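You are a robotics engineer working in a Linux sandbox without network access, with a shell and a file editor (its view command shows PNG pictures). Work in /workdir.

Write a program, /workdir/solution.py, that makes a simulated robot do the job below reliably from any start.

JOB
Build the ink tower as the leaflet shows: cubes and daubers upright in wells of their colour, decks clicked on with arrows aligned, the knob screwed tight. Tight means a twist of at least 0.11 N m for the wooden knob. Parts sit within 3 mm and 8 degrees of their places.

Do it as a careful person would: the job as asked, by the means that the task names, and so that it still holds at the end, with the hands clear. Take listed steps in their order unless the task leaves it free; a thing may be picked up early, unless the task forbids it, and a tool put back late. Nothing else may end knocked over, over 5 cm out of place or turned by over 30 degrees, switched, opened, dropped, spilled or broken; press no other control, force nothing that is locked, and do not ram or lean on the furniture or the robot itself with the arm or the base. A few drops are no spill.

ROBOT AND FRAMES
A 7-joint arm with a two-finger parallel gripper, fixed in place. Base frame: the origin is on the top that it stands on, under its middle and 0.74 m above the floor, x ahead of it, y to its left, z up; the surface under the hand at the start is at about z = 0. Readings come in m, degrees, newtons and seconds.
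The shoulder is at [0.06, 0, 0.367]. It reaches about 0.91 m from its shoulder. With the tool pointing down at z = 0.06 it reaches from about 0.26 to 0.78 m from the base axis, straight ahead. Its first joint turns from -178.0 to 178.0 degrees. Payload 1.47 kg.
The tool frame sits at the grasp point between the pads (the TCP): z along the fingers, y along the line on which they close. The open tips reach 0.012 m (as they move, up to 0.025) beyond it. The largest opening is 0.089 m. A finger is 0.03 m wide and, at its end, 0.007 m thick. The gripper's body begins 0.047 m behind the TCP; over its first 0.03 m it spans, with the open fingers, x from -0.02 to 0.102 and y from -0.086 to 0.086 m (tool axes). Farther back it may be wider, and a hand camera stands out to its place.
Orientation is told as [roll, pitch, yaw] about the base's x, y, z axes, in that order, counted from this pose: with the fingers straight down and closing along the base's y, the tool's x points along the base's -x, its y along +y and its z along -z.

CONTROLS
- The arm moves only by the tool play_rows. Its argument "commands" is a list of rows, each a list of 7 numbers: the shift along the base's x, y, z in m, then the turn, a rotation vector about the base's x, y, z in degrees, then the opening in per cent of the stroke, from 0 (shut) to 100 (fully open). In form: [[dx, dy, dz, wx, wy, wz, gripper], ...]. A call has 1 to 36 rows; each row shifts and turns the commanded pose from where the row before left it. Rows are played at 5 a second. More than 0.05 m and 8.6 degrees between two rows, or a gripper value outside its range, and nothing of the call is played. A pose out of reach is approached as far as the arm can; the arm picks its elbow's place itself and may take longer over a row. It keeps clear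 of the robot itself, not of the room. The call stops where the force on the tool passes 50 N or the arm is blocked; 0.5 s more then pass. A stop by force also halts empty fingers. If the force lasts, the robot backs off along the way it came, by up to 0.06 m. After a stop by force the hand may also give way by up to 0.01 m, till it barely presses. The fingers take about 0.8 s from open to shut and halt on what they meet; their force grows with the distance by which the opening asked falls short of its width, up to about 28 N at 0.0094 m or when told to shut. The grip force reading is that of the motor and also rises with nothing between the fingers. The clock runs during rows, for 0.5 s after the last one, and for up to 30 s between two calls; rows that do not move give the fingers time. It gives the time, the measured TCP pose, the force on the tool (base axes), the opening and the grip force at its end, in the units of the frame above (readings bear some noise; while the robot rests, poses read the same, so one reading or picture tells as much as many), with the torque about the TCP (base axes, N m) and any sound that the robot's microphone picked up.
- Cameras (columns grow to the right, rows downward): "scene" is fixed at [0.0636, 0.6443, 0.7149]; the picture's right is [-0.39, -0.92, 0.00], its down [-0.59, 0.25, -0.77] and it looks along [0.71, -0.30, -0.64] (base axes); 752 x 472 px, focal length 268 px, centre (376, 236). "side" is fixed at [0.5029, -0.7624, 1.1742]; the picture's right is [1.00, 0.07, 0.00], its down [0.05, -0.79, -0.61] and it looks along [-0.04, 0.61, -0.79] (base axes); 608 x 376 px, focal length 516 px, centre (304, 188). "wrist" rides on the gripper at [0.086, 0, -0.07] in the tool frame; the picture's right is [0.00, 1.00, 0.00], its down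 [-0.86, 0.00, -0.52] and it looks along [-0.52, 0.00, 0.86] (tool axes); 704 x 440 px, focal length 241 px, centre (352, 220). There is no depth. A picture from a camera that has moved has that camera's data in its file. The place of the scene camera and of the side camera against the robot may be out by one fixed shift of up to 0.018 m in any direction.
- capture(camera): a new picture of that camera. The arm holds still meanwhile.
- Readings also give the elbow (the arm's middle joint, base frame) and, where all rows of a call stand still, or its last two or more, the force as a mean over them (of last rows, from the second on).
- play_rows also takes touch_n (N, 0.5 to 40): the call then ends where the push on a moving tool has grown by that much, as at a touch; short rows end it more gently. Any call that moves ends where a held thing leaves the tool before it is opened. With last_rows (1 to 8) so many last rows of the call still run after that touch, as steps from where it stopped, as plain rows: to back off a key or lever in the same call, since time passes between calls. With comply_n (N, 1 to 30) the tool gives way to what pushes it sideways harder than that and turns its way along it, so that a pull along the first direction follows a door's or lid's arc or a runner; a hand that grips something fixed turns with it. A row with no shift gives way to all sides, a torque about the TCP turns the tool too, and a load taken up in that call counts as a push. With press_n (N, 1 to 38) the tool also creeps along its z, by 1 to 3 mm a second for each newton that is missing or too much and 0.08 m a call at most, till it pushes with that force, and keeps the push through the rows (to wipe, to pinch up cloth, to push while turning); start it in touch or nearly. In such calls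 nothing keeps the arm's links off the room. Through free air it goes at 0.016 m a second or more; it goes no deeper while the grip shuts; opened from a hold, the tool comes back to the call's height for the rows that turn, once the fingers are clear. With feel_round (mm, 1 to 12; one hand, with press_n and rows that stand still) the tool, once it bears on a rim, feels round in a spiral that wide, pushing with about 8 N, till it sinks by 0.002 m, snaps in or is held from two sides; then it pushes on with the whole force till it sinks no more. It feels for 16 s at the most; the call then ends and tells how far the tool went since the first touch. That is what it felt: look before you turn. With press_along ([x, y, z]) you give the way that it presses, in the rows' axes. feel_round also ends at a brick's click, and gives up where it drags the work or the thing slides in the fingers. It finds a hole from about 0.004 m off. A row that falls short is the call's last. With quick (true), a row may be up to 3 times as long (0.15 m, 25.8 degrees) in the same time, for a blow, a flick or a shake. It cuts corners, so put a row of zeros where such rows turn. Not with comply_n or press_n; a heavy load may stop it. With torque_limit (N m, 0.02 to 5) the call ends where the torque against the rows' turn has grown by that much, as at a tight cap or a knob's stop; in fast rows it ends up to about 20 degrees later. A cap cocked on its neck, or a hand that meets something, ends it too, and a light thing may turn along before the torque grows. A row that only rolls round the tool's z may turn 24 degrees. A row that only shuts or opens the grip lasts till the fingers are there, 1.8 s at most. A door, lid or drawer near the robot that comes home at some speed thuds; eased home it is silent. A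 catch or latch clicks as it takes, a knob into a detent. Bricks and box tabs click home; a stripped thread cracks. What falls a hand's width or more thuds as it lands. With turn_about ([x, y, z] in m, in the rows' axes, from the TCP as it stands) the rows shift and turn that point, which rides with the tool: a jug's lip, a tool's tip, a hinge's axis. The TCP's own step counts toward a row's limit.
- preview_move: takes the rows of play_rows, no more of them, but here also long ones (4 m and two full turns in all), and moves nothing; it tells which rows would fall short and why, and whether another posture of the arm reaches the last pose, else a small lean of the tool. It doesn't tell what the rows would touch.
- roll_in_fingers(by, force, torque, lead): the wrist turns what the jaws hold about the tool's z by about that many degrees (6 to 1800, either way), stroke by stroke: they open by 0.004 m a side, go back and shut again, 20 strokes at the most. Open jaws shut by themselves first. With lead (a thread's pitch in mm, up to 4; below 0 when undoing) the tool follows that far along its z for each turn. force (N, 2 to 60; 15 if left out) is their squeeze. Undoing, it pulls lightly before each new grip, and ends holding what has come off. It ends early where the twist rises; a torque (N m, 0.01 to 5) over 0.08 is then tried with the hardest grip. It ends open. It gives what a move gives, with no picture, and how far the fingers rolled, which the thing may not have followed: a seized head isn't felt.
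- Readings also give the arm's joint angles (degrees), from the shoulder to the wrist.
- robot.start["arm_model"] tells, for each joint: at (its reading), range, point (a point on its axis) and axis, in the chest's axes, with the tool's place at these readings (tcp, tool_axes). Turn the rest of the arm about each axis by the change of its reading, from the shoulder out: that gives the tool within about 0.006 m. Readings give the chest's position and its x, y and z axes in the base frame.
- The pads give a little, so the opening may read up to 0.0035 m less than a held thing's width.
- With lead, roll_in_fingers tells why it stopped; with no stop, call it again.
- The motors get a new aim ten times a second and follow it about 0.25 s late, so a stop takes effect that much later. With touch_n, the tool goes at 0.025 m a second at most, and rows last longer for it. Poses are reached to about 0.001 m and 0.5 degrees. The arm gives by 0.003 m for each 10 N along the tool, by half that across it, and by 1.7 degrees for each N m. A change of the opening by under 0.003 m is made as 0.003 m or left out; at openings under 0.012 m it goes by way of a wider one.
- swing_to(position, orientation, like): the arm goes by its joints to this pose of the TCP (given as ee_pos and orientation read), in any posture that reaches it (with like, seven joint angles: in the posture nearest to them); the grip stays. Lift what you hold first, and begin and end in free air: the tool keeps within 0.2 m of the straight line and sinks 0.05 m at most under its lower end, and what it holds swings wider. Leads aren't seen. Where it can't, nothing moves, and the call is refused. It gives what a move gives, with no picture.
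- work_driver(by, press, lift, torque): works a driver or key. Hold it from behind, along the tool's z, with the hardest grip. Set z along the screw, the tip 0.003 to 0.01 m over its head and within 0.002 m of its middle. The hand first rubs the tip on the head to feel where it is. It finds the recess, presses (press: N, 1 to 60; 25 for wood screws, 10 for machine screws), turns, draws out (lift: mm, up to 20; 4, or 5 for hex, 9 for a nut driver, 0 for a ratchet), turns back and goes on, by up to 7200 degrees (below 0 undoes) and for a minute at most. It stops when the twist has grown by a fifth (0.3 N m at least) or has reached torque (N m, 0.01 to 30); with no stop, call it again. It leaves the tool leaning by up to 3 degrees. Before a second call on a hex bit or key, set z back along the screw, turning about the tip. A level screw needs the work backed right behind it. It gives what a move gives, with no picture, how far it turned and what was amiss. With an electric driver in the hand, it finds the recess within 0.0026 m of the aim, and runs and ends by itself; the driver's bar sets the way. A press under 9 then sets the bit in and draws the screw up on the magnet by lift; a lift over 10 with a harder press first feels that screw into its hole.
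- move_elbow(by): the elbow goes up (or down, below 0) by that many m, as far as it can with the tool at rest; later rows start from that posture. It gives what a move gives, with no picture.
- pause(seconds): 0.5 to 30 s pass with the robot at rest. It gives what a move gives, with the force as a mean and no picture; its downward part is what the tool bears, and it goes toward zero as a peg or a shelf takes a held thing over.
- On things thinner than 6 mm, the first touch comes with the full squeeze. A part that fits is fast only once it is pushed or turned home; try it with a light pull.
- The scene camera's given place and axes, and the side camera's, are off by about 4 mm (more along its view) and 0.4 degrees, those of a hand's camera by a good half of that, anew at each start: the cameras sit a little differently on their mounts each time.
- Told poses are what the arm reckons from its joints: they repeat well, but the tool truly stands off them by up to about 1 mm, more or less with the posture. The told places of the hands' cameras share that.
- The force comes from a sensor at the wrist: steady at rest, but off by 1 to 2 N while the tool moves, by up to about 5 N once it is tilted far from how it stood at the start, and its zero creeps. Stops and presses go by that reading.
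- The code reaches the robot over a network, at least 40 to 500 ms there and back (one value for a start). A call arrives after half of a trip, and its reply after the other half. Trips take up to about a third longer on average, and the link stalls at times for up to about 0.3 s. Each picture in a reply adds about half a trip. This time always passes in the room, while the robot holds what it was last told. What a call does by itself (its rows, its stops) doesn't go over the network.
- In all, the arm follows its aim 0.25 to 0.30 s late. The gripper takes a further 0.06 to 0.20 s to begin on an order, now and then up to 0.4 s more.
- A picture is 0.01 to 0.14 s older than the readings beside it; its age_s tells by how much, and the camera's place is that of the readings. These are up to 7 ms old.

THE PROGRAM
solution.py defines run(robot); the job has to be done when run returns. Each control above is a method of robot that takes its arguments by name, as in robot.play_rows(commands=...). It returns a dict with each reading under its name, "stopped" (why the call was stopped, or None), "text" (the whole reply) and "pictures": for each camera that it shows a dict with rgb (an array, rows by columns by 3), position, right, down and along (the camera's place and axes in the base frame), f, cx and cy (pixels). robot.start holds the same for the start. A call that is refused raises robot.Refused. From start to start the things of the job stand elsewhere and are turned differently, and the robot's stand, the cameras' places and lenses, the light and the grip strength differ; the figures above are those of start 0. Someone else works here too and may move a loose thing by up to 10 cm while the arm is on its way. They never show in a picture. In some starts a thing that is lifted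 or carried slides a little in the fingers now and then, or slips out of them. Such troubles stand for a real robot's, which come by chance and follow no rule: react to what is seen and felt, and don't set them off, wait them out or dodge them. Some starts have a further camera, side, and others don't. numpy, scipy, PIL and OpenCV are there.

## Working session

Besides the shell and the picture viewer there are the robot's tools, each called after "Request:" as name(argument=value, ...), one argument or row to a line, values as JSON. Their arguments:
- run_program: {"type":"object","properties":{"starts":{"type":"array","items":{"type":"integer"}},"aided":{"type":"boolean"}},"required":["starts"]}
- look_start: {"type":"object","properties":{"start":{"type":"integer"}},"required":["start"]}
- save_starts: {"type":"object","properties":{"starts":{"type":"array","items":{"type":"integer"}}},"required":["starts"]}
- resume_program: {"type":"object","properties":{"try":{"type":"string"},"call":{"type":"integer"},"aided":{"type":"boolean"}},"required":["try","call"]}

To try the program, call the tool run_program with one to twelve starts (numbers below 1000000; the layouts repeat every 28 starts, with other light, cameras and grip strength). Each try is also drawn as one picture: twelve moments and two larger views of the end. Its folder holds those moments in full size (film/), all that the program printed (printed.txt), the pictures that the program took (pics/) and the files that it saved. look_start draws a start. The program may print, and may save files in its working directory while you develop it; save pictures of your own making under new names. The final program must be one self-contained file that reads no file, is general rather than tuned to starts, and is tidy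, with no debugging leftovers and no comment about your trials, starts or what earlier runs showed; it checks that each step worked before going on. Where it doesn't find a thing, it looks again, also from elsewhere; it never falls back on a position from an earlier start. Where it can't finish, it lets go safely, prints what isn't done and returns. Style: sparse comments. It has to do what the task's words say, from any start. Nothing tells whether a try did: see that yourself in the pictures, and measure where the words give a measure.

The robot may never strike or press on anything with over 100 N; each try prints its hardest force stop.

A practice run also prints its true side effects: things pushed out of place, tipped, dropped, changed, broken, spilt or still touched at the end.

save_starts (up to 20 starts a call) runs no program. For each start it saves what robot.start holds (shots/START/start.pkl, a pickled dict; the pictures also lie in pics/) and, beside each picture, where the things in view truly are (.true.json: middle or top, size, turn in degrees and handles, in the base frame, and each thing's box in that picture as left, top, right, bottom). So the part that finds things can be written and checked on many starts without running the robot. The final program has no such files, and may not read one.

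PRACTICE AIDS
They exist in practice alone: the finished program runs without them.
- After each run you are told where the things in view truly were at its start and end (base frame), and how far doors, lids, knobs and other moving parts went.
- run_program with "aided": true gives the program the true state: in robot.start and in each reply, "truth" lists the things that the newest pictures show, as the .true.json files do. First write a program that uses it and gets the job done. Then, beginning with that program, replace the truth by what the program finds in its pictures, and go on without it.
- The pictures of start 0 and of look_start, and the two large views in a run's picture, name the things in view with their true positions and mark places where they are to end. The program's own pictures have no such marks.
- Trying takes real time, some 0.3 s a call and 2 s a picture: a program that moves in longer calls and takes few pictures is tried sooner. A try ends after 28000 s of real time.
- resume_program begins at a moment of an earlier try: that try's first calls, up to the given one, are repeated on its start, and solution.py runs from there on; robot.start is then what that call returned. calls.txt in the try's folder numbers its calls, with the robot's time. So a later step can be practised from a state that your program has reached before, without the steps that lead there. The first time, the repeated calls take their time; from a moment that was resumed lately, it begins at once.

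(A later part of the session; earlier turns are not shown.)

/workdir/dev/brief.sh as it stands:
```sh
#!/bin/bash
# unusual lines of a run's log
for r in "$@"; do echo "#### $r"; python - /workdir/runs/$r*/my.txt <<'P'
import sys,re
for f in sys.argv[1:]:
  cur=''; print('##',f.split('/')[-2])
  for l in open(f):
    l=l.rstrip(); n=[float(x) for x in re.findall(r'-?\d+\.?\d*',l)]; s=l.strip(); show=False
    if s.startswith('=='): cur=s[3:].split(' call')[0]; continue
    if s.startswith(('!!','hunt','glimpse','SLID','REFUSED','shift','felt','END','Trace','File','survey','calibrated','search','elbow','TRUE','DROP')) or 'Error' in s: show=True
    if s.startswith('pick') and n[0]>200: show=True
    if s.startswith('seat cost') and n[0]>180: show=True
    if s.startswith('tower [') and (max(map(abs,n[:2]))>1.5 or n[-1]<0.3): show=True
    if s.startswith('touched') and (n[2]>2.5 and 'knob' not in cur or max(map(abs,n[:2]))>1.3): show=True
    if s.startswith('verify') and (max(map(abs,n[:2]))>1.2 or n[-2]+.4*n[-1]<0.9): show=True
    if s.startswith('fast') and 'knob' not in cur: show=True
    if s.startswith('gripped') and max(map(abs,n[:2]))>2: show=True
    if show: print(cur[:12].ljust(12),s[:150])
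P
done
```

Request:
run_program(
  starts=[352,355,360,361,362,363,364,365,366,367,369,383],
)

```text
start 352: the program ran to its end; ended at 945 s after 442 calls; force stops 0; side effects: none; picture: runs/038_start352/film.png
truly, at the start (base frame, m): tower base middle [0.218, -0.227, 0.03], turned -83.0 degrees; sealed pink cube middle [0.338, 0.262, 0.011], turned 9.0 degrees; sealed orange cube middle [0.32, -0.435, 0.011], turned 176.0 degrees; sealed red cube middle [0.413, -0.005, 0.011], turned -123.0 degrees; sealed purple cube middle [0.416, 0.143, 0.011], turned 10.0 degrees; sealed yellow cube middle [0.345, 0.101, 0.011], turned -9.0 degrees; sealed green cube middle [0.364, -0.24, 0.011], turned 94.0 degrees; sealed teal cube middle [0.221, -0.071, 0.011], turned 85.0 degrees; sealed blue cube middle [0.277, -0.379, 0.011], turned -33.0 degrees; pink dauber middle [0.385, -0.526, 0.02], turned -21.0 degrees; red dauber middle [0.19, -0.019, 0.02], turned 178.0 degrees; green dauber middle [0.303, -0.544, 0.02], turned 174.0 degrees; blue dauber middle [0.275, 0.24, 0.02], turned 1.0 degrees; cube deck middle [0.374, -0.109, 0.025], turned -170.0 degrees; dauber deck middle [0.21, -0.649, 0.033], turned -127.0 degrees; wooden knob middle [0.184, -0.405, 0.015], turned -62.0 degrees
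truly, at the end (base frame, m): tower base middle [0.219, -0.228, 0.03], turned -83.0 degrees; sealed pink cube middle [0.187, -0.203, 0.026], turned 7.0 degrees; sealed orange cube middle [0.194, -0.26, 0.026], turned -173.0 degrees; sealed red cube middle [0.251, -0.253, 0.026], turned 7.0 degrees; sealed purple cube middle [0.244, -0.195, 0.026], turned -83.0 degrees; sealed yellow cube middle [0.186, -0.203, 0.067], turned 8.0 degrees; sealed green cube middle [0.194, -0.26, 0.067], turned 97.0 degrees; sealed teal cube middle [0.251, -0.253, 0.067], turned -83.0 degrees; sealed blue cube middle [0.243, -0.195, 0.067], turned 7.0 degrees; pink dauber middle [0.186, -0.203, 0.117], turned 106.0 degrees; red dauber middle [0.194, -0.26, 0.117], turned -174.0 degrees; green dauber middle [0.251, -0.252, 0.117], turned -58.0 degrees; blue dauber middle [0.243, -0.196, 0.117], turned -51.0 degrees; cube deck middle [0.219, -0.228, 0.076], turned -83.0 degrees; dauber deck middle [0.219, -0.228, 0.125], turned -82.0 degrees; wooden knob middle [0.219, -0.228, 0.164], turned 35.0 degrees
The tower is built and its knob is tight.

start 355: the program ran to its end; ended at 1257 s after 593 calls; force stops 0; side effects: none; picture: runs/038_start355/film.png
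truly, at the start (base frame, m): tower base middle [0.157, -0.287, 0.03], turned -85.0 degrees; sealed pink cube middle [0.263, -0.195, 0.011], turned 175.0 degrees; sealed orange cube middle [0.189, -0.401, 0.011], turned -88.0 degrees; sealed red cube middle [0.528, 0.005, 0.011], turned -159.0 degrees; sealed purple cube middle [0.465, -0.005, 0.011], turned 62.0 degrees; sealed yellow cube middle [0.357, 0.149, 0.011], turned 132.0 degrees; sealed green cube middle [0.331, -0.283, 0.011], turned 42.0 degrees; sealed teal cube middle [0.259, -0.041, 0.011], turned -120.0 degrees; sealed blue cube middle [0.317, -0.64, 0.011], turned 116.0 degrees; pink dauber middle [0.211, -0.606, 0.02], turned -131.0 degrees; red dauber middle [0.172, -0.037, 0.02], turned 132.0 degrees; green dauber middle [-0.017, -0.565, 0.02], turned -69.0 degrees; blue dauber middle [0.335, 0.043, 0.02], turned -9.0 degrees; cube deck middle [0.356, -0.163, 0.025], turned -84.0 degrees; dauber deck middle [0.224, -0.746, 0.033], turned -119.0 degrees; wooden knob middle [0.135, -0.532, 0.015], turned -34.0 degrees
truly, at the end (base frame, m): tower base middle [0.157, -0.287, 0.03], turned -85.0 degrees; sealed pink cube middle [0.126, -0.261, 0.026], turned 5.0 degrees; sealed orange cube middle [0.131, -0.319, 0.026], turned -85.0 degrees; sealed red cube middle [0.188, -0.314, 0.026], turned 5.0 degrees; sealed purple cube middle [0.183, -0.256, 0.026], turned 96.0 degrees; sealed yellow cube middle [0.125, -0.261, 0.067], turned -175.0 degrees; sealed green cube middle [0.13, -0.319, 0.067], turned -175.0 degrees; sealed teal cube middle [0.189, -0.313, 0.067], turned -175.0 degrees; sealed blue cube middle [0.183, -0.256, 0.067], turned -85.0 degrees; pink dauber middle [0.126, -0.262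, 0.117], turned -96.0 degrees; red dauber middle [0.131, -0.319, 0.117], turned 167.0 degrees; green dauber middle [0.188, -0.313, 0.117], turned 79.0 degrees; blue dauber middle [0.183, -0.256, 0.117], turned -34.0 degrees; cube deck middle [0.157, -0.287, 0.076], turned -85.0 degrees; dauber deck middle [0.157, -0.287, 0.125], turned -85.0 degrees; wooden knob middle [0.157, -0.287, 0.164], turned 30.0 degrees
Trouble: the red cube slipped out of the fingers
Trouble: the green cube slipped out of the fingers
Trouble: the teal cube slipped out of the fingers
Trouble: the green dauber slipped out of the fingers
The tower is built and its knob is tight.

start 360: the program ran to its end; ended at 1134 s after 538 calls; force stops 0; side effects: none; picture: runs/038_start360/film.png
truly, at the start (base frame, m): tower base middle [0.32, -0.272, 0.03], turned -71.0 degrees; sealed pink cube middle [0.218, 0.077, 0.011], turned 91.0 degrees; sealed orange cube middle [0.41, -0.517, 0.011], turned 3.0 degrees; sealed red cube middle [0.138, 0.267, 0.011], turned -101.0 degrees; sealed purple cube middle [0.136, -0.154, 0.011], turned -64.0 degrees; sealed yellow cube middle [0.436, 0.068, 0.011], turned 12.0 degrees; sealed green cube middle [0.347, -0.591, 0.011], turned 140.0 degrees; sealed teal cube middle [0.513, 0.145, 0.011], turned 41.0 degrees; sealed blue cube middle [0.433, -0.234, 0.011], turned 88.0 degrees; pink dauber middle [0.425, -0.363, 0.02], turned -177.0 degrees; red dauber middle [0.441, -0.155, 0.02], turned -42.0 degrees; green dauber middle [0.457, -0.311, 0.02], turned 165.0 degrees; blue dauber middle [0.269, 0.128, 0.02], turned 111.0 degrees; cube deck middle [0.386, -0.05, 0.025], turned 50.0 degrees; dauber deck middle [0.105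, -0.341, 0.033], turned 155.0 degrees; wooden knob middle [0.157, -0.461, 0.015], turned 119.0 degrees
truly, at the end (base frame, m): tower base middle [0.295, -0.186, 0.03], turned -73.0 degrees; sealed pink cube middle [0.258, -0.166, 0.026], turned 107.0 degrees; sealed orange cube middle [0.276, -0.222, 0.026], turned 17.0 degrees; sealed red cube middle [0.331, -0.205, 0.026], turned 107.0 degrees; sealed purple cube middle [0.314, -0.15, 0.026], turned -163.0 degrees; sealed yellow cube middle [0.259, -0.167, 0.067], turned 107.0 degrees; sealed green cube middle [0.276, -0.222, 0.067], turned -163.0 degrees; sealed teal cube middle [0.331, -0.204, 0.067], turned -163.0 degrees; sealed blue cube middle [0.314, -0.15, 0.067], turned 107.0 degrees; pink dauber middle [0.258, -0.166, 0.117], turned 81.0 degrees; red dauber middle [0.276, -0.222, 0.117], turned -55.0 degrees; green dauber middle [0.331, -0.204, 0.117], turned -88.0 degrees; blue dauber middle [0.314, -0.149, 0.117], turned 98.0 degrees; cube deck middle [0.295, -0.186, 0.076], turned -73.0 degrees; dauber deck middle [0.295, -0.186, 0.125], turned -73.0 degrees; wooden knob middle [0.295, -0.186, 0.164], turned -104.0 degrees
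Trouble: the tower base is not where it was seen
Trouble: the red cube slipped out of the fingers
Trouble: the dauber deck slipped out of the fingers
The tower is built and its knob is tight.

start 361: the program ran to its end; ended at 1068 s after 436 calls; force stops 0; side effects: none; picture: runs/038_start361/film.png
truly, at the start (base frame, m): tower base middle [0.443, -0.062, 0.03], turned -61.0 degrees; sealed pink cube middle [0.329, -0.123, 0.011], turned -32.0 degrees; sealed orange cube middle [0.448, -0.232, 0.011], turned 111.0 degrees; sealed red cube middle [0.274, 0.3, 0.011], turned -63.0 degrees; sealed purple cube middle [0.183, 0.232, 0.011], turned 5.0 degrees; sealed yellow cube middle [0.238, 0.044, 0.011], turned -136.0 degrees; sealed green cube middle [0.635, -0.282, 0.011], turned 16.0 degrees; sealed teal cube middle [0.242, 0.186, 0.011], turned -51.0 degrees; sealed blue cube middle [0.685, -0.193, 0.011], turned 180.0 degrees; pink dauber middle [0.56, -0.157, 0.02], turned 115.0 degrees; red dauber middle [0.289, 0.009, 0.02], turned 61.0 degrees; green dauber middle [0.625, -0.202, 0.02], turned -146.0 degrees; blue dauber middle [0.484, 0.128, 0.02], turned -130.0 degrees; cube deck middle [0.342, 0.121, 0.025], turned 103.0 degrees; dauber deck middle [0.838, -0.314, 0.033], turned 176.0 degrees; wooden knob middle [0.501, 0.07, 0.015], turned 66.0 degrees
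truly, at the end (base frame, m): tower base middle [0.444, -0.062, 0.03], turned -61.0 degrees; sealed pink cube middle [0.405, -0.05, 0.026], turned -61.0 degrees; sealed orange cube middle [0.433, -0.101, 0.026], turned 119.0 degrees; sealed red cube middle [0.483, -0.073, 0.026], turned 29.0 degrees; sealed purple cube middle [0.455, -0.023, 0.026], turned -151.0 degrees; sealed yellow cube middle [0.405, -0.05, 0.067], turned -62.0 degrees; sealed green cube middle [0.433, -0.101, 0.067], turned 29.0 degrees; sealed teal cube middle [0.483, -0.073, 0.067], turned 118.0 degrees; sealed blue cube middle [0.456, -0.023, 0.067], turned -152.0 degrees; pink dauber middle [0.405, -0.05, 0.117], turned 24.0 degrees; red dauber middle [0.432, -0.102, 0.117], turned 90.0 degrees; green dauber middle [0.483, -0.073, 0.117], turned -57.0 degrees; blue dauber middle [0.456, -0.022, 0.117], turned 18.0 degrees; cube deck middle [0.444, -0.062, 0.076], turned -61.0 degrees; dauber deck middle [0.444, -0.062, 0.125], turned -62.0 degrees; wooden knob middle [0.444, -0.062, 0.164], turned 35.0 degrees
The tower is built and its knob is tight.

start 362: the program ran to its end; ended at 1034 s after 481 calls; force stops 0; side effects: none; picture: runs/038_start362/film.png
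truly, at the start (base frame, m): tower base middle [0.03, -0.328, 0.03], turned 74.0 degrees; sealed pink cube middle [0.191, -0.355, 0.011], turned 162.0 degrees; sealed orange cube middle [0.237, -0.689, 0.011], turned -52.0 degrees; sealed red cube middle [0.257, -0.071, 0.011], turned -43.0 degrees; sealed purple cube middle [0.37, 0.143, 0.011], turned 154.0 degrees; sealed yellow cube middle [0.348, -0.233, 0.011], turned -142.0 degrees; sealed green cube middle [0.053, -0.611, 0.011], turned -6.0 degrees; sealed teal cube middle [0.179, 0.047, 0.011], turned 142.0 degrees; sealed blue cube middle [0.494, -0.648, 0.011], turned 133.0 degrees; pink dauber middle [0.376, -0.303, 0.02], turned -171.0 degrees; red dauber middle [0.314, -0.306, 0.02], turned -18.0 degrees; green dauber middle [0.341, -0.643, 0.02], turned -25.0 degrees; blue dauber middle [0.429, -0.111, 0.02], turned -153.0 degrees; cube deck middle [0.219, -0.179, 0.025], turned -71.0 degrees; dauber deck middle [0.269, -0.528, 0.033], turned -27.0 degrees; wooden knob middle [0.318, -0.368, 0.015], turned 162.0 degrees
truly, at the end (base frame, m): tower base middle [0.03, -0.327, 0.03], turned 74.0 degrees; sealed pink cube middle [0.049, -0.363, 0.026], turned 164.0 degrees; sealed orange cube middle [0.065, -0.307, 0.026], turned -106.0 degrees; sealed red cube middle [0.009, -0.292, 0.026], turned -16.0 degrees; sealed purple cube middle [-0.006, -0.347, 0.026], turned 164.0 degrees; sealed yellow cube middle [0.049, -0.363, 0.067], turned 164.0 degrees; sealed green cube middle [0.065, -0.308, 0.067], turned -16.0 degrees; sealed blue cube middle [-0.007, -0.348, 0.067], turned 164.0 degrees; pink dauber middle [0.05, -0.364, 0.117], turned -67.0 degrees; red dauber middle [0.065, -0.308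, 0.117], turned -64.0 degrees; green dauber middle [0.01, -0.292, 0.117], turned 19.0 degrees; blue dauber middle [-0.006, -0.348, 0.117], turned 161.0 degrees; cube deck middle [0.03, -0.327, 0.076], turned 74.0 degrees; dauber deck middle [0.03, -0.327, 0.125], turned 74.0 degrees; wooden knob middle [0.03, -0.327, 0.164], turned 116.0 degrees
Trouble: the orange cube slipped out of the fingers
The tower is built and its knob is tight.

start 363: the program ran to its end; ended at 1055 s after 506 calls; force stops 0; side effects: none; picture: runs/038_start363/film.png
truly, at the start (base frame, m): tower base middle [0.114, -0.304, 0.03], turned 28.0 degrees; sealed pink cube middle [0.275, -0.084, 0.011], turned 53.0 degrees; sealed orange cube middle [0.189, -0.575, 0.011], turned 17.0 degrees; sealed red cube middle [0.42, 0.019, 0.011], turned -137.0 degrees; sealed purple cube middle [0.21, -0.069, 0.011], turned 135.0 degrees; sealed yellow cube middle [0.311, -0.015, 0.011], turned 96.0 degrees; sealed green cube middle [0.246, -0.648, 0.011], turned 9.0 degrees; sealed teal cube middle [0.274, -0.345, 0.011], turned 142.0 degrees; sealed blue cube middle [0.276, -0.702, 0.011], turned 15.0 degrees; pink dauber middle [0.165, -0.757, 0.02], turned -162.0 degrees; red dauber middle [0.124, -0.187, 0.02], turned 121.0 degrees; green dauber middle [0.113, -0.65, 0.02], turned -72.0 degrees; blue dauber middle [0.372, -0.15, 0.02], turned 135.0 degrees; cube deck middle [0.235, 0.145, 0.025], turned 7.0 degrees; dauber deck middle [0.36, -0.444, 0.033], turned 97.0 degrees; wooden knob middle [0.348, -0.638, 0.015], turned -26.0 degrees
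truly, at the end (base frame, m): tower base middle [0.115, -0.304, 0.03], turned 28.0 degrees; sealed pink cube middle [0.102, -0.343, 0.026], turned -62.0 degrees; sealed orange cube middle [0.154, -0.317, 0.026], turned -62.0 degrees; sealed red cube middle [0.127, -0.265, 0.026], turned -63.0 degrees; sealed purple cube middle [0.076, -0.293, 0.026], turned 117.0 degrees; sealed yellow cube middle [0.102, -0.344, 0.067], turned 117.0 degrees; sealed green cube middle [0.154, -0.317, 0.067], turned -63.0 degrees; sealed teal cube middle [0.127, -0.266, 0.067], turned -153.0 degrees; sealed blue cube middle [0.076, -0.292, 0.067], turned 27.0 degrees; pink dauber middle [0.103, -0.344, 0.117], turned -44.0 degrees; red dauber middle [0.154, -0.317, 0.117], turned -62.0 degrees; green dauber middle [0.127, -0.266, 0.117], turned 15.0 degrees; blue dauber middle [0.076, -0.292, 0.117], turned 159.0 degrees; cube deck middle [0.115, -0.304, 0.076], turned 27.0 degrees; dauber deck middle [0.115, -0.304, 0.125], turned 27.0 degrees; wooden knob middle [0.115, -0.304, 0.164], turned -28.0 degrees
Trouble: the knob is not tight yet
The tower is built and its knob is tight.

start 364: the program ran to its end; ended at 1068 s after 542 calls; force stops 0; side effects: none; picture: runs/038_start364/film.png
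truly, at the start (base frame, m): tower base middle [0.36, -0.048, 0.03], turned -72.0 degrees; sealed pink cube middle [0.088, 0.313, 0.011], turned 74.0 degrees; sealed orange cube middle [0.612, -0.158, 0.011], turned -114.0 degrees; sealed red cube middle [0.372, 0.385, 0.011], turned 56.0 degrees; sealed purple cube middle [0.445, 0.164, 0.011], turned 68.0 degrees; sealed yellow cube middle [0.207, 0.031, 0.011], turned -1.0 degrees; sealed green cube middle [0.503, -0.151, 0.011], turned 56.0 degrees; sealed teal cube middle [0.195, 0.163, 0.011], turned -96.0 degrees; sealed blue cube middle [0.417, 0.092, 0.011], turned 105.0 degrees; pink dauber middle [0.526, -0.218, 0.02], turned -71.0 degrees; red dauber middle [0.239, 0.318, 0.02], turned 12.0 degrees; green dauber middle [0.714, -0.107, 0.02], turned -36.0 degrees; blue dauber middle [0.265, 0.358, 0.02], turned -9.0 degrees; cube deck middle [0.333, 0.214, 0.025], turned -139.0 degrees; dauber deck middle [0.509, 0.042, 0.033], turned 50.0 degrees; wooden knob middle [0.794, 0.005, 0.015], turned 100.0 degrees
truly, at the end (base frame, m): tower base middle [0.36, -0.048, 0.03], turned -72.0 degrees; sealed pink cube middle [0.324, -0.029, 0.026], turned 18.0 degrees; sealed orange cube middle [0.342, -0.085, 0.026], turned 18.0 degrees; sealed red cube middle [0.397, -0.067, 0.026], turned 108.0 degrees; sealed purple cube middle [0.379, -0.011, 0.026], turned 18.0 degrees; sealed yellow cube middle [0.324, -0.03, 0.067], turned -71.0 degrees; sealed green cube middle [0.342, -0.085, 0.067], turned 108.0 degrees; sealed teal cube middle [0.397, -0.067, 0.067], turned 108.0 degrees; sealed blue cube middle [0.379, -0.011, 0.067], turned 18.0 degrees; pink dauber middle [0.324, -0.029, 0.117], turned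 68.0 degrees; red dauber middle [0.342, -0.085, 0.117], turned 30.0 degrees; green dauber middle [0.397, -0.067, 0.117], turned -83.0 degrees; blue dauber middle [0.378, -0.011, 0.117], turned -141.0 degrees; cube deck middle [0.36, -0.048, 0.076], turned -72.0 degrees; dauber deck middle [0.36, -0.048, 0.125], turned -72.0 degrees; wooden knob middle [0.36, -0.048, 0.164], turned -151.0 degrees
Trouble: the pink cube slipped out of the fingers
Trouble: the green dauber slipped out of the fingers
Trouble: the green dauber slipped out of the fingers
The tower is built and its knob is tight.

start 365: the program ran to its end; ended at 997 s after 426 calls; force stops 0; side effects: none; picture: runs/038_start365/film.png
truly, at the start (base frame, m): tower base middle [0.207, -0.361, 0.03], turned -112.0 degrees; sealed pink cube middle [0.208, -0.128, 0.011], turned -122.0 degrees; sealed orange cube middle [0.511, -0.619, 0.011], turned 5.0 degrees; sealed red cube middle [0.302, -0.055, 0.011], turned 91.0 degrees; sealed purple cube middle [0.485, -0.068, 0.011], turned 176.0 degrees; sealed yellow cube middle [0.312, 0.005, 0.011], turned -173.0 degrees; sealed green cube middle [0.424, -0.542, 0.011], turned 18.0 degrees; sealed teal cube middle [0.387, -0.02, 0.011], turned 105.0 degrees; sealed blue cube middle [0.389, -0.406, 0.011], turned 1.0 degrees; pink dauber middle [0.313, -0.497, 0.02], turned 145.0 degrees; red dauber middle [0.445, -0.011, 0.02], turned -38.0 degrees; green dauber middle [0.061, -0.354, 0.02], turned 117.0 degrees; blue dauber middle [0.216, 0.095, 0.02], turned 53.0 degrees; cube deck middle [0.404, -0.214, 0.025], turned 85.0 degrees; dauber deck middle [0.203, -0.59, 0.033], turned -127.0 degrees; wooden knob middle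 [0.171, -0.727, 0.015], turned -129.0 degrees
truly, at the end (base frame, m): tower base middle [0.207, -0.361, 0.03], turned -113.0 degrees; sealed pink cube middle [0.191, -0.323, 0.026], turned -113.0 degrees; sealed orange cube middle [0.169, -0.376, 0.026], turned -22.0 degrees; sealed red cube middle [0.222, -0.398, 0.026], turned -113.0 degrees; sealed purple cube middle [0.244, -0.345, 0.026], turned 68.0 degrees; sealed yellow cube middle [0.191, -0.323, 0.067], turned 157.0 degrees; sealed green cube middle [0.169, -0.376, 0.067], turned -23.0 degrees; sealed teal cube middle [0.222, -0.398, 0.067], turned -113.0 degrees; sealed blue cube middle [0.245, -0.345, 0.067], turned -23.0 degrees; pink dauber middle [0.191, -0.323, 0.117], turned -117.0 degrees; red dauber middle [0.169, -0.376, 0.117], turned -1.0 degrees; green dauber middle [0.222, -0.399, 0.117], turned -86.0 degrees; blue dauber middle [0.244, -0.345, 0.117], turned -119.0 degrees; cube deck middle [0.207, -0.361, 0.076], turned -113.0 degrees; dauber deck middle [0.207, -0.361, 0.125], turned -113.0 degrees; wooden knob middle [0.207, -0.361, 0.164], turned -62.0 degrees
The tower is built and its knob is tight.

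start 366: the program ran to its end; ended at 912 s after 444 calls; force stops 0; side effects: none; picture: runs/038_start366/film.png
truly, at the start (base frame, m): tower base middle [0.206, -0.299, 0.03], turned -94.0 degrees; sealed pink cube middle [0.177, 0.031, 0.011], turned -162.0 degrees; sealed orange cube middle [0.322, -0.345, 0.011], turned -38.0 degrees; sealed red cube middle [0.415, -0.107, 0.011], turned -95.0 degrees; sealed purple cube middle [0.28, -0.433, 0.011], turned 157.0 degrees; sealed yellow cube middle [0.461, 0.014, 0.011], turned -2.0 degrees; sealed green cube middle [0.106, -0.607, 0.011], turned -102.0 degrees; sealed teal cube middle [0.573, 0.063, 0.011], turned 160.0 degrees; sealed blue cube middle [0.119, -0.444, 0.011], turned -112.0 degrees; pink dauber middle [0.268, -0.548, 0.02], turned -150.0 degrees; red dauber middle [0.309, 0.079, 0.02], turned -16.0 degrees; green dauber middle [0.219, -0.539, 0.02], turned 155.0 degrees; blue dauber middle [0.405, -0.202, 0.02], turned -129.0 degrees; cube deck middle [0.317, -0.098, 0.025], turned -79.0 degrees; dauber deck middle [0.381, -0.446, 0.033], turned -88.0 degrees; wooden knob middle [0.078, -0.335, 0.015], turned 178.0 degrees
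truly, at the end (base frame, m): tower base middle [0.206, -0.299, 0.03], turned -94.0 degrees; sealed pink cube middle [0.179, -0.269, 0.026], turned -4.0 degrees; sealed orange cube middle [0.175, -0.326, 0.026], turned -94.0 degrees; sealed red cube middle [0.232, -0.33, 0.026], turned -4.0 degrees; sealed purple cube middle [0.236, -0.273, 0.026], turned 176.0 degrees; sealed yellow cube middle [0.179, -0.268, 0.067], turned 86.0 degrees; sealed green cube middle [0.175, -0.326, 0.067], turned -94.0 degrees; sealed teal cube middle [0.232, -0.33, 0.067], turned -94.0 degrees; sealed blue cube middle [0.237, -0.273, 0.067], turned -94.0 degrees; pink dauber middle [0.179, -0.269, 0.117], turned 176.0 degrees; red dauber middle [0.175, -0.326, 0.117], turned -50.0 degrees; green dauber middle [0.232, -0.331, 0.117], turned -89.0 degrees; blue dauber middle [0.237, -0.272, 0.117], turned -103.0 degrees; cube deck middle [0.206, -0.299, 0.076], turned -94.0 degrees; dauber deck middle [0.206, -0.299, 0.125], turned -94.0 degrees; wooden knob middle [0.206, -0.299, 0.164], turned -97.0 degrees
Trouble: the dauber deck is not where it was seen
The tower is built and its knob is tight.

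start 367: the program ran to its end; ended at 958 s after 434 calls; force stops 0; side effects: none; picture: runs/038_start367/film.png
truly, at the start (base frame, m): tower base middle [0.327, -0.081, 0.03], turned -98.0 degrees; sealed pink cube middle [0.27, 0.305, 0.011], turned -121.0 degrees; sealed orange cube middle [0.485, -0.121, 0.011], turned 54.0 degrees; sealed red cube middle [0.175, 0.356, 0.011], turned 13.0 degrees; sealed purple cube middle [0.23, 0.113, 0.011], turned -78.0 degrees; sealed yellow cube middle [0.26, 0.167, 0.011], turned -37.0 degrees; sealed green cube middle [0.744, -0.153, 0.011], turned -105.0 degrees; sealed teal cube middle [0.377, 0.233, 0.011], turned 123.0 degrees; sealed blue cube middle [0.69, -0.027, 0.011], turned 118.0 degrees; pink dauber middle [0.456, -0.309, 0.02], turned 30.0 degrees; red dauber middle [0.227, 0.214, 0.02], turned -153.0 degrees; green dauber middle [0.645, -0.156, 0.02], turned 34.0 degrees; blue dauber middle [0.417, 0.268, 0.02], turned -18.0 degrees; cube deck middle [0.432, 0.06, 0.025], turned -79.0 degrees; dauber deck middle [0.576, -0.064, 0.033], turned -38.0 degrees; wooden knob middle [0.663, -0.25, 0.015], turned -17.0 degrees
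truly, at the end (base frame, m): tower base middle [0.327, -0.081, 0.03], turned -98.0 degrees; sealed pink cube middle [0.302, -0.049, 0.026], turned -98.0 degrees; sealed orange cube middle [0.295, -0.106, 0.026], turned 82.0 degrees; sealed red cube middle [0.352, -0.113, 0.026], turned -98.0 degrees; sealed purple cube middle [0.36, -0.055, 0.026], turned -98.0 degrees; sealed yellow cube middle [0.302, -0.048, 0.067], turned -8.0 degrees; sealed green cube middle [0.295, -0.106, 0.067], turned -98.0 degrees; sealed teal cube middle [0.352, -0.113, 0.067], turned -98.0 degrees; sealed blue cube middle [0.359, -0.055, 0.067], turned 172.0 degrees; pink dauber middle [0.302, -0.049, 0.117], turned 82.0 degrees; red dauber middle [0.295, -0.105, 0.117], turned -132.0 degrees; green dauber middle [0.352, -0.114, 0.117], turned 116.0 degrees; blue dauber middle [0.36, -0.056, 0.117], turned 34.0 degrees; cube deck middle [0.327, -0.081, 0.076], turned -98.0 degrees; dauber deck middle [0.327, -0.081, 0.125], turned -98.0 degrees; wooden knob middle [0.327, -0.081, 0.164], turned 95.0 degrees
Trouble: the cube deck slipped out of the fingers
The tower is built and its knob is tight.

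start 369: the program ran to its end; ended at 882 s after 412 calls; force stops 0; side effects: none; picture: runs/038_start369/film.png
truly, at the start (base frame, m): tower base middle [0.151, -0.301, 0.03], turned -87.0 degrees; sealed pink cube middle [0.222, -0.134, 0.011], turned 141.0 degrees; sealed orange cube middle [0.267, -0.398, 0.011], turned 54.0 degrees; sealed red cube middle [0.256, -0.193, 0.011], turned 160.0 degrees; sealed purple cube middle [0.133, -0.41, 0.011], turned -118.0 degrees; sealed yellow cube middle [0.31, -0.096, 0.011], turned 52.0 degrees; sealed green cube middle [0.372, -0.353, 0.011], turned 44.0 degrees; sealed teal cube middle [0.218, -0.055, 0.011], turned 21.0 degrees; sealed blue cube middle [0.065, -0.643, 0.011], turned 6.0 degrees; pink dauber middle [0.395, -0.526, 0.02], turned 28.0 degrees; red dauber middle [0.408, -0.042, 0.02], turned -69.0 degrees; green dauber middle [0.354, -0.457, 0.02], turned 95.0 degrees; blue dauber middle [0.271, -0.244, 0.02], turned -108.0 degrees; cube deck middle [0.359, -0.215, 0.025], turned -14.0 degrees; dauber deck middle [0.304, -0.56, 0.033], turned -96.0 degrees; wooden knob middle [0.2, -0.684, 0.015], turned 168.0 degrees
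truly, at the end (base frame, m): tower base middle [0.151, -0.301, 0.03], turned -87.0 degrees; sealed pink cube middle [0.121, -0.274, 0.026], turned -178.0 degrees; sealed orange cube middle [0.123, -0.332, 0.026], turned 2.0 degrees; sealed red cube middle [0.181, -0.329, 0.026], turned -87.0 degrees; sealed purple cube middle [0.178, -0.271, 0.026], turned -88.0 degrees; sealed yellow cube middle [0.121, -0.274, 0.067], turned -178.0 degrees; sealed green cube middle [0.124, -0.332, 0.067], turned 3.0 degrees; sealed teal cube middle [0.181, -0.329, 0.067], turned -177.0 degrees; sealed blue cube middle [0.178, -0.271, 0.067], turned 3.0 degrees; pink dauber middle [0.121, -0.274, 0.117], turned 121.0 degrees; red dauber middle [0.123, -0.332, 0.117], turned -36.0 degrees; green dauber middle [0.181, -0.329, 0.117], turned -173.0 degrees; blue dauber middle [0.178, -0.272, 0.117], turned -46.0 degrees; cube deck middle [0.151, -0.301, 0.076], turned -87.0 degrees; dauber deck middle [0.151, -0.301, 0.125], turned -87.0 degrees; wooden knob middle [0.151, -0.301, 0.164], turned -130.0 degrees
The tower is built and its knob is tight.

start 383: the program ran to its end; ended at 984 s after 426 calls; force stops 0; side effects: none; picture: runs/038_start383/film.png
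truly, at the start (base frame, m): tower base middle [0.157, -0.287, 0.03], turned -85.0 degrees; sealed pink cube middle [0.263, -0.195, 0.011], turned 175.0 degrees; sealed orange cube middle [0.189, -0.401, 0.011], turned -88.0 degrees; sealed red cube middle [0.528, 0.005, 0.011], turned -159.0 degrees; sealed purple cube middle [0.465, -0.005, 0.011], turned 62.0 degrees; sealed yellow cube middle [0.357, 0.149, 0.011], turned 132.0 degrees; sealed green cube middle [0.331, -0.283, 0.011], turned 42.0 degrees; sealed teal cube middle [0.259, -0.041, 0.011], turned -121.0 degrees; sealed blue cube middle [0.317, -0.64, 0.011], turned 116.0 degrees; pink dauber middle [0.211, -0.606, 0.02], turned -131.0 degrees; red dauber middle [0.172, -0.037, 0.02], turned 132.0 degrees; green dauber middle [-0.017, -0.565, 0.02], turned -69.0 degrees; blue dauber middle [0.335, 0.043, 0.02], turned -9.0 degrees; cube deck middle [0.356, -0.163, 0.025], turned -84.0 degrees; dauber deck middle [0.224, -0.746, 0.033], turned -119.0 degrees; wooden knob middle [0.135, -0.533, 0.015], turned -34.0 degrees
truly, at the end (base frame, m): tower base middle [0.157, -0.287, 0.03], turned -85.0 degrees; sealed pink cube middle [0.126, -0.261, 0.026], turned 5.0 degrees; sealed orange cube middle [0.131, -0.319, 0.026], turned -85.0 degrees; sealed red cube middle [0.189, -0.314, 0.026], turned -85.0 degrees; sealed purple cube middle [0.183, -0.255, 0.026], turned 95.0 degrees; sealed yellow cube middle [0.126, -0.261, 0.067], turned -175.0 degrees; sealed green cube middle [0.13, -0.319, 0.067], turned 5.0 degrees; sealed teal cube middle [0.188, -0.313, 0.067], turned 95.0 degrees; sealed blue cube middle [0.183, -0.256, 0.067], turned 96.0 degrees; pink dauber middle [0.125, -0.262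, 0.117], turned -6.0 degrees; red dauber middle [0.131, -0.319, 0.117], turned 168.0 degrees; green dauber middle [0.188, -0.313, 0.117], turned 87.0 degrees; blue dauber middle [0.183, -0.256, 0.117], turned -34.0 degrees; cube deck middle [0.157, -0.287, 0.076], turned -85.0 degrees; dauber deck middle [0.157, -0.287, 0.125], turned -85.0 degrees; wooden knob middle [0.157, -0.287, 0.164], turned 31.0 degrees
The tower is built and its knob is tight.
```

```bash
cd /workdir && cp solution.py dev/good_dev_038.py; awk '/== knob/{f=1} f' runs/038_start363/my.txt | grep -v "^      play" | cut -c1-170; grep -v "^n" /tmp/mc.txt | cut -c1-150; tail -1 /tmp/mc.txt
```

```text
== knob call 388 time 700.8
   pick knob cost 20 [-180.    0.] [ 0.  0. 90.] 
      swing [ 347.85 -638.04  126.67] [-180.    0.] [-66.  62.  -0.  55.   0.  63. -66.] dq 1 705.1  
   seen [1.3  0.16 0.  ]
   gripped [ 0.04  0.07 -1.11] share 0.78
   seat cost 21
      swing [ 115.79 -305.07  276.  ] [-183.    0.] [-81. -28.   1. 152.   1.  56. -78.] dq 1 720.1  
   in hand [0.01 0.01 0.14] share 0.94 0.0296
   tower [ 0.    0.08 -0.61] z -0.29 yaw -0.07 share 0.92
   well pink dauber 0.22
   well red dauber 0.29
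   well green dauber 0.30
   well blue dauber 0.33
   in hand [-0.02  0.01  0.21] share 0.86 0.0296
   tower [-0.12  0.35  0.12] z -0.17 yaw -0.00 share 0.83
   aligned [-0.08  0.07 11.98]
   touched [-0.38 -0.13  8.58] tool frame [-0.37  0.15]
   fast True
      swing [ 115.67 -304.64  275.5 ] [-213.    0.] [-81. -29.   2. 152.   1.  56. -48.] dq 1 745.9  
   tower [ 0.47 -0.35  0.13] z -0.04 yaw 0.09 share 0.96
   rolled 120.0 2 None [-2.14 -0.21  1.07] 0.044 [-72.2 -17.   -8.5 159.9  -3.8  36.8  75.1] 761.1
   rolled 120.0 2 None [-1.54  0.19 -0.43] 0.044 [-66.8 -17.1 -14.  160.1  -7.   36.5  77.8] 774.4
   rolled 120.0 2 None [-1.54  0.29 -0.33] 0.044 [-65.9 -17.1 -15.1 159.9  -7.2  36.7  78. ] 788.5
   rolled 120.0 2 None [-1.34  0.49 -0.73] 0.044 [-65.2 -17.  -15.7 159.8  -7.9  36.8  78.6] 802.9
   rolled 120.0 2 None [-1.04  0.49 -1.63] 0.044 [-64.4 -16.8 -16.6 159.7  -7.7  36.9  78.5] 817.0
   rolled 120.0 2 None [-1.24  0.49  0.47] 0.044 [-64.3 -17.4 -16.8 159.9  -8.1  36.9  78.5] 831.3
   rolled 120.0 2 None [-1.54  0.19 -0.03] 0.044 [-64.  -17.2 -17.1 159.8  -8.3  37.   79. ] 846.0
   rolled 120.0 2 None [-1.74  0.19 -0.43] 0.044 [-63.5 -17.3 -17.8 159.9  -8.4  36.8  78.3] 861.6
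   rolled 120.0 2 None [-0.74  0.49 -0.33] 0.044 [-63.3 -17.1 -17.7 159.8  -8.7  36.9  79.3] 875.9
   rolled 120.0 2 None [-0.64  0.59 -0.83] 0.044 [-63.2 -17.  -17.9 159.7  -8.3  37.   79.2] 890.3
   rolled 120.0 2 None [-0.34  0.89 -0.33] 0.0444 [-63.1 -17.4 -17.9 159.9  -8.6  36.9  79.2] 904.0
   rolled 120.0 2 None [-0.24  0.69 -0.53] 0.044 [-63.2 -17.2 -17.6 159.8  -9.1  37.   79.6] 918.1
   rolled 120.0 2 None [-0.54  0.59 -0.73] 0.0444 [-62.9 -17.1 -18.2 159.7  -8.3  37.   78.7] 931.8
   rolled 53.0 2 the twist at the wrist rose to the torque asked for [-0.24  0.59 -1.23] 0.044 [-47.6 -19.3 -34.6 159.5 -18.   37.9 -12.1] 951.6
   twist 0.02
   twist 0.00
   twist 0.01
   twist 0.00
   twist 0.02
   twist 0.01
   twist 0.01
   twist 0.01
   twist 0.01
   twist 0.00
   twist 0.02
   twist 0.02
   twist 0.01
   twist 0.01
   twist 0.03
   twist 0.00
   twist 0.02
   twist 0.04
   twist 0.02
   twist 0.02
!! TROUBLE the knob is not tight yet call 479
      swing [ 116.14 -304.99  275.63] [-212.    0.] [-81. -28.   1. 152.   1.  56. -48.] dq 1 987.1  
   tower [ 0.08 -0.19 -0.07] z -0.11 yaw -0.09 share 0.97
   rolled 120.0 2 None [-1.82  0.28  1.24] 0.044 [-79.8 -16.8  -0.2 159.9   0.1  36.8  72.7] 999.8
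   rolled 120.0 2 None [-1.32  0.58 -0.66] 0.0444 [-68.4 -16.9 -12.3 159.9  -6.1  36.6  77. ] 1014.8
   rolled 82.0 3 the twist at the wrist rose to the torque asked for [-0.82  0.98 -1.16] 0.0444 [-65.3 -17.  -15.6 160.   -7.4  36.6  67.5] 1034.1
   twist 0.10
   twist 0.14
   twist 0.17
   twist 0.18
   twist 0.19
   twist 0.17
   twist 0.32
   tower [ 0.79  0.65 -0.2 ] z -0.31 yaw -0.03 share 0.96
   verify [-0.44  0.22 -0.  ] yaw -0.0 score 0.80 share 0.95
      swing [ 116.44 -305.29  360.  ] [-234.   -0.] [-92. -33.  10. 141.   6.  72. -32.] dq 3 1055.2  
END real 1601 cpu 151 calls 506
4 teal cube [138.  27.  10.] views 4 picks 0 alone 0 r 0.08 plate 2 backdrop 100 tower 245
8 green cube [ 838. -350.   10.] views 4 picks 0 alone 0 r 0.85 plate 736 backdrop 100 tower 528
11 blue cube [135. -45.  10.] views 4 picks 0 alone 0 r 0.09 plate -1 backdrop 100 tower 208
12 red dauber [-185.  285.   20.] views 1 picks 9 alone 9 r 0.38 plate 63 backdrop 100 tower 574
13 purple cube [ 60. 156.  10.] views 4 picks 0 alone 0 r 0.16 plate -14 backdrop 100 tower 349
15 purple cube [498. 785.  10.] views 4 picks 0 alone 0 r 0.90 plate 669 backdrop 100 tower 457
0 teal cube [115. 129.  10.] views 4 picks 0 alone 0 r 0.14 plate -14 backdrop 100 tower 302
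15 purple cube [466. 776.  10.] views 4 picks 0 alone 0 r 0.88 plate 645 backdrop 100 tower 436
20 red cube [876. 313.  10.] views 4 picks 0 alone 0 r 0.87 plate 746 backdrop 100 tower 582
20 green dauber [125.  49.  20.] views 4 picks 0 alone 0 r 0.08 plate -11 backdrop 100 tower 217
22 teal cube [912. -28.  10.] views 4 picks 0 alone 0 r 0.85 plate 776 backdrop 48 tower 548
23 teal cube [129. 163.  10.] views 4 picks 0 alone 0 r 0.18 plate -7 backdrop 100 tower 527
25 dauber deck [ 900. -283.   33.] views 4 picks 0 alone 0 r 0.89 plate 780 backdrop 100 tower 508
27 red dauber [  77. -144.   20.] views 3 picks 0 alone 0 r 0.14 plate 16 backdrop 100 tower 164
n 839
```

```bash
cd /workdir && dev/brief.sh 038 | grep -vE "touched|survey|calibrated|END|verify" | cut -c1-140 | head -90; grep -c REFUSED runs/038*/my.txt | tr '\n' ' '
```

```text
#### 038
## 038_start352
## 038_start355
red cube     !! TROUBLE the red cube slipped out of the fingers call 86
red cube     search red cube ['red cube']
red cube     glimpse red cube [420.12 100.91  17.83] 0.0039 0.94
red cube     hunt red cube 4 flat 0.0498 0 free 0.0504 3 False [420.85 100.08  10.47] like 0.96
cube deck    felt [0.78 1.   7.97]
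cube deck    SLID
green cube   !! TROUBLE the green cube slipped out of the fingers call 207
green cube   search green cube ['green cube']
green cube   glimpse green cube [ 269.53 -327.1    15.53] 0.0053 0.94
green cube   hunt green cube 4 flat 0.0620 0 free 0.0614 1 False [ 269.91 -327.46   10.47] like 0.94
teal cube    !! TROUBLE the teal cube slipped out of the fingers call 254
teal cube    search teal cube ['teal cube']
teal cube    glimpse teal cube [306.48 -77.95  15.88] 0.0076 0.98
teal cube    hunt teal cube 4 flat 0.0747 0 free 0.0751 0 False [307.26 -76.16  10.47] like 0.98
green dauber !! TROUBLE the green dauber slipped out of the fingers call 417
green dauber search green dauber ['green dauber']
green dauber glimpse green dauber [  52.29 -523.2    12.94] 0.0054 0.95
green dauber hunt green dauber 4 flat 0.0526 90 free 0.0525 91 False [  51.28 -524.63    8.81] like 0.96
green dauber pick green dauber cost 240 [-100.  -25.] [ 0.  0. 90.] aside
green dauber hunt green dauber 4 flat 0.0291 0 free 0.0291 3 False [   4.95 -522.58   20.  ] like 0.91
## 038_start360
             !! TROUBLE the tower base is not where it was seen call 13
red cube     !! TROUBLE the red cube slipped out of the fingers call 83
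red cube     search red cube ['red cube']
red cube     glimpse red cube [136.85 274.81  18.14] 0.0056 0.90
red cube     hunt red cube 4 flat 0.0212 180 free 0.0214 178 False [138.17 273.92  10.48] like 0.91
red cube     pick red cube cost 498 [-104.  -33.] [ 0.  0. 90.] aside
red cube     hunt red cube 4 flat 0.0451 90 free 0.0450 90 False [380.91 181.3   16.  ] like 0.95
red cube     pick red cube cost 284 [ 62. -33.] [ 0.  0. 90.] aside
red cube     REFUSED [-26.  19.  24. 164. -55. -27. 169.] [ 28. -10.   1. 162.  40.  16. 110.]
red cube     REFUSED [ -3.   9.  11. 163. -26. -12. 152.] [ 28. -10.   1. 162.  40.  16. 110.]
red cube     hunt red cube 4 flat 0.0507 0 free 0.0507 2 False [400.32 180.33  10.47] like 0.95
dauber deck  !! TROUBLE the dauber deck slipped out of the fingers call 332
dauber deck  search dauber deck ['dauber deck']
dauber deck  glimpse dauber deck [ 101.06 -337.88   37.38] 0.0613 0.87
dauber deck  hunt dauber deck 4 flat 0.2293 0 free 0.2227 1 False [ 103.49 -337.44   33.  ] like 0.90
## 038_start361
             search tower base ['dauber deck']
cube deck    SLID
## 038_start362
orange cube  !! TROUBLE the orange cube slipped out of the fingers call 48
orange cube  search orange cube ['orange cube']
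orange cube  glimpse orange cube [ 202.32 -661.73   16.38] 0.0011 0.78
orange cube  hunt orange cube 4 flat 0.0336 0 free 0.0334 1 False [ 205.85 -667.32   10.47] like 0.76
red cube     REFUSED [  42.   27.  -80.  153. -126.  -34.  138.] [-100.   -9.    0.  164.    0.   24.  -84.]
red cube     REFUSED [  42.   27.  -80.  153. -126.  -34.  138.] [-15.  13. -48. 157. -76. -11.  49.]
red cube     REFUSED [ -2.  16. -54. 156. -88. -16.  71.] [-100.   -9.    0.  164.    0.   24.  -84.]
red cube     REFUSED [ -2.  16. -54. 156. -88. -16.  71.] [-75.  -2. -14. 162. -22.  14. -45.]
red cube     REFUSED [ -2.  16. -54. 156. -88. -16.  71.] [-65.   0. -19. 161. -31.  10. -30.]
cube deck    SLID
teal cube    hunt teal cube 4 flat 0.0845 0 free 0.0840 2 False [376.31  80.18  10.47] like 0.98
## 038_start363
red dauber   pick red dauber cost 202 [-180.  -40.] [ 0.  0. 90.] aside
red dauber   tower [-5.71  0.64  0.34] z 0.25 yaw -0.06 share 0.92
knob         !! TROUBLE the knob is not tight yet call 479
## 038_start364
pink cube    !! TROUBLE the pink cube slipped out of the fingers call 28
pink cube    search pink cube ['pink cube']
pink cube    glimpse pink cube [204.78 275.95  22.19] 0.0067 0.91
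pink cube    hunt pink cube 4 flat 0.0501 0 free 0.0490 2 False [206.75 277.72  10.47] like 0.88
orange cube  SLID
yellow cube  hunt yellow cube 4 flat 0.0497 0 free 0.0502 2 False [340.45 180.61  10.47] like 0.91
green cube   SLID
teal cube    SLID
green dauber !! TROUBLE the green dauber slipped out of the fingers call 328
green dauber search green dauber ['green dauber']
green dauber glimpse green dauber [ 713.1  -107.13   21.06] 0.0020 0.93
green dauber hunt green dauber 4 flat 0.0324 0 free 0.0323 1 False [ 711.81 -105.87   20.  ] like 0.92
green dauber !! TROUBLE the green dauber slipped out of the fingers call 353
green dauber search green dauber ['green dauber']
green dauber glimpse green dauber [602.02 -76.52  15.51] 0.0056 0.96
green dauber hunt green dauber 4 flat 0.0566 90 free 0.0564 88 False [609.04 -77.68   8.72] like 0.96
green dauber hunt green dauber 4 flat 0.0316 0 free 0.0321 2 False [600.99 -80.49  20.  ] like 0.92
## 038_start365
blue dauber  pick blue dauber cost 210 [-150.   -0.] [51.94 29.99 60.  ]
## 038_start366
pink cube    pick pink cube cost 212 [-192.  -15.] [ 53.51 -11.05  60.  ] aside
pink cube    hunt pink cube 4 flat 0.0685 0 free 0.0687 1 False [540.96 -40.2   10.47] like 0.86
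green cube   tower [0.24 0.18 0.1 ] z 0.02 yaw -0.15 share 0.29
dauber deck  !! TROUBLE the dauber deck is not where it was seen call 236
dauber deck  search dauber deck ['dauber deck']
dauber deck  glimpse dauber deck [ 353.27 -526.74   37.48] 0.0511 0.91
dauber deck  hunt dauber deck 4 flat 0.2503 0 free 0.2476 1 False [ 351.57 -529.27   33.  ] like 0.92
## 038_start367
pink cube    SLID
orange cube  SLID
cube deck    !! TROUBLE the cube deck slipped out of the fingers call 112
runs/038_start352/my.txt:0 runs/038_start355/my.txt:0 runs/038_start360/my.txt:2 runs/038_start361/my.txt:0 runs/038_start362/my.txt:5 runs/038_start363/my.txt:0 runs/038_start364/my.txt:0 runs/038_start365/my.txt:0 runs/038_start366/my.txt:0 runs/038_start367/my.txt:0 runs/038_start369/my.txt:0 runs/038_start383/my.txt:0 
```

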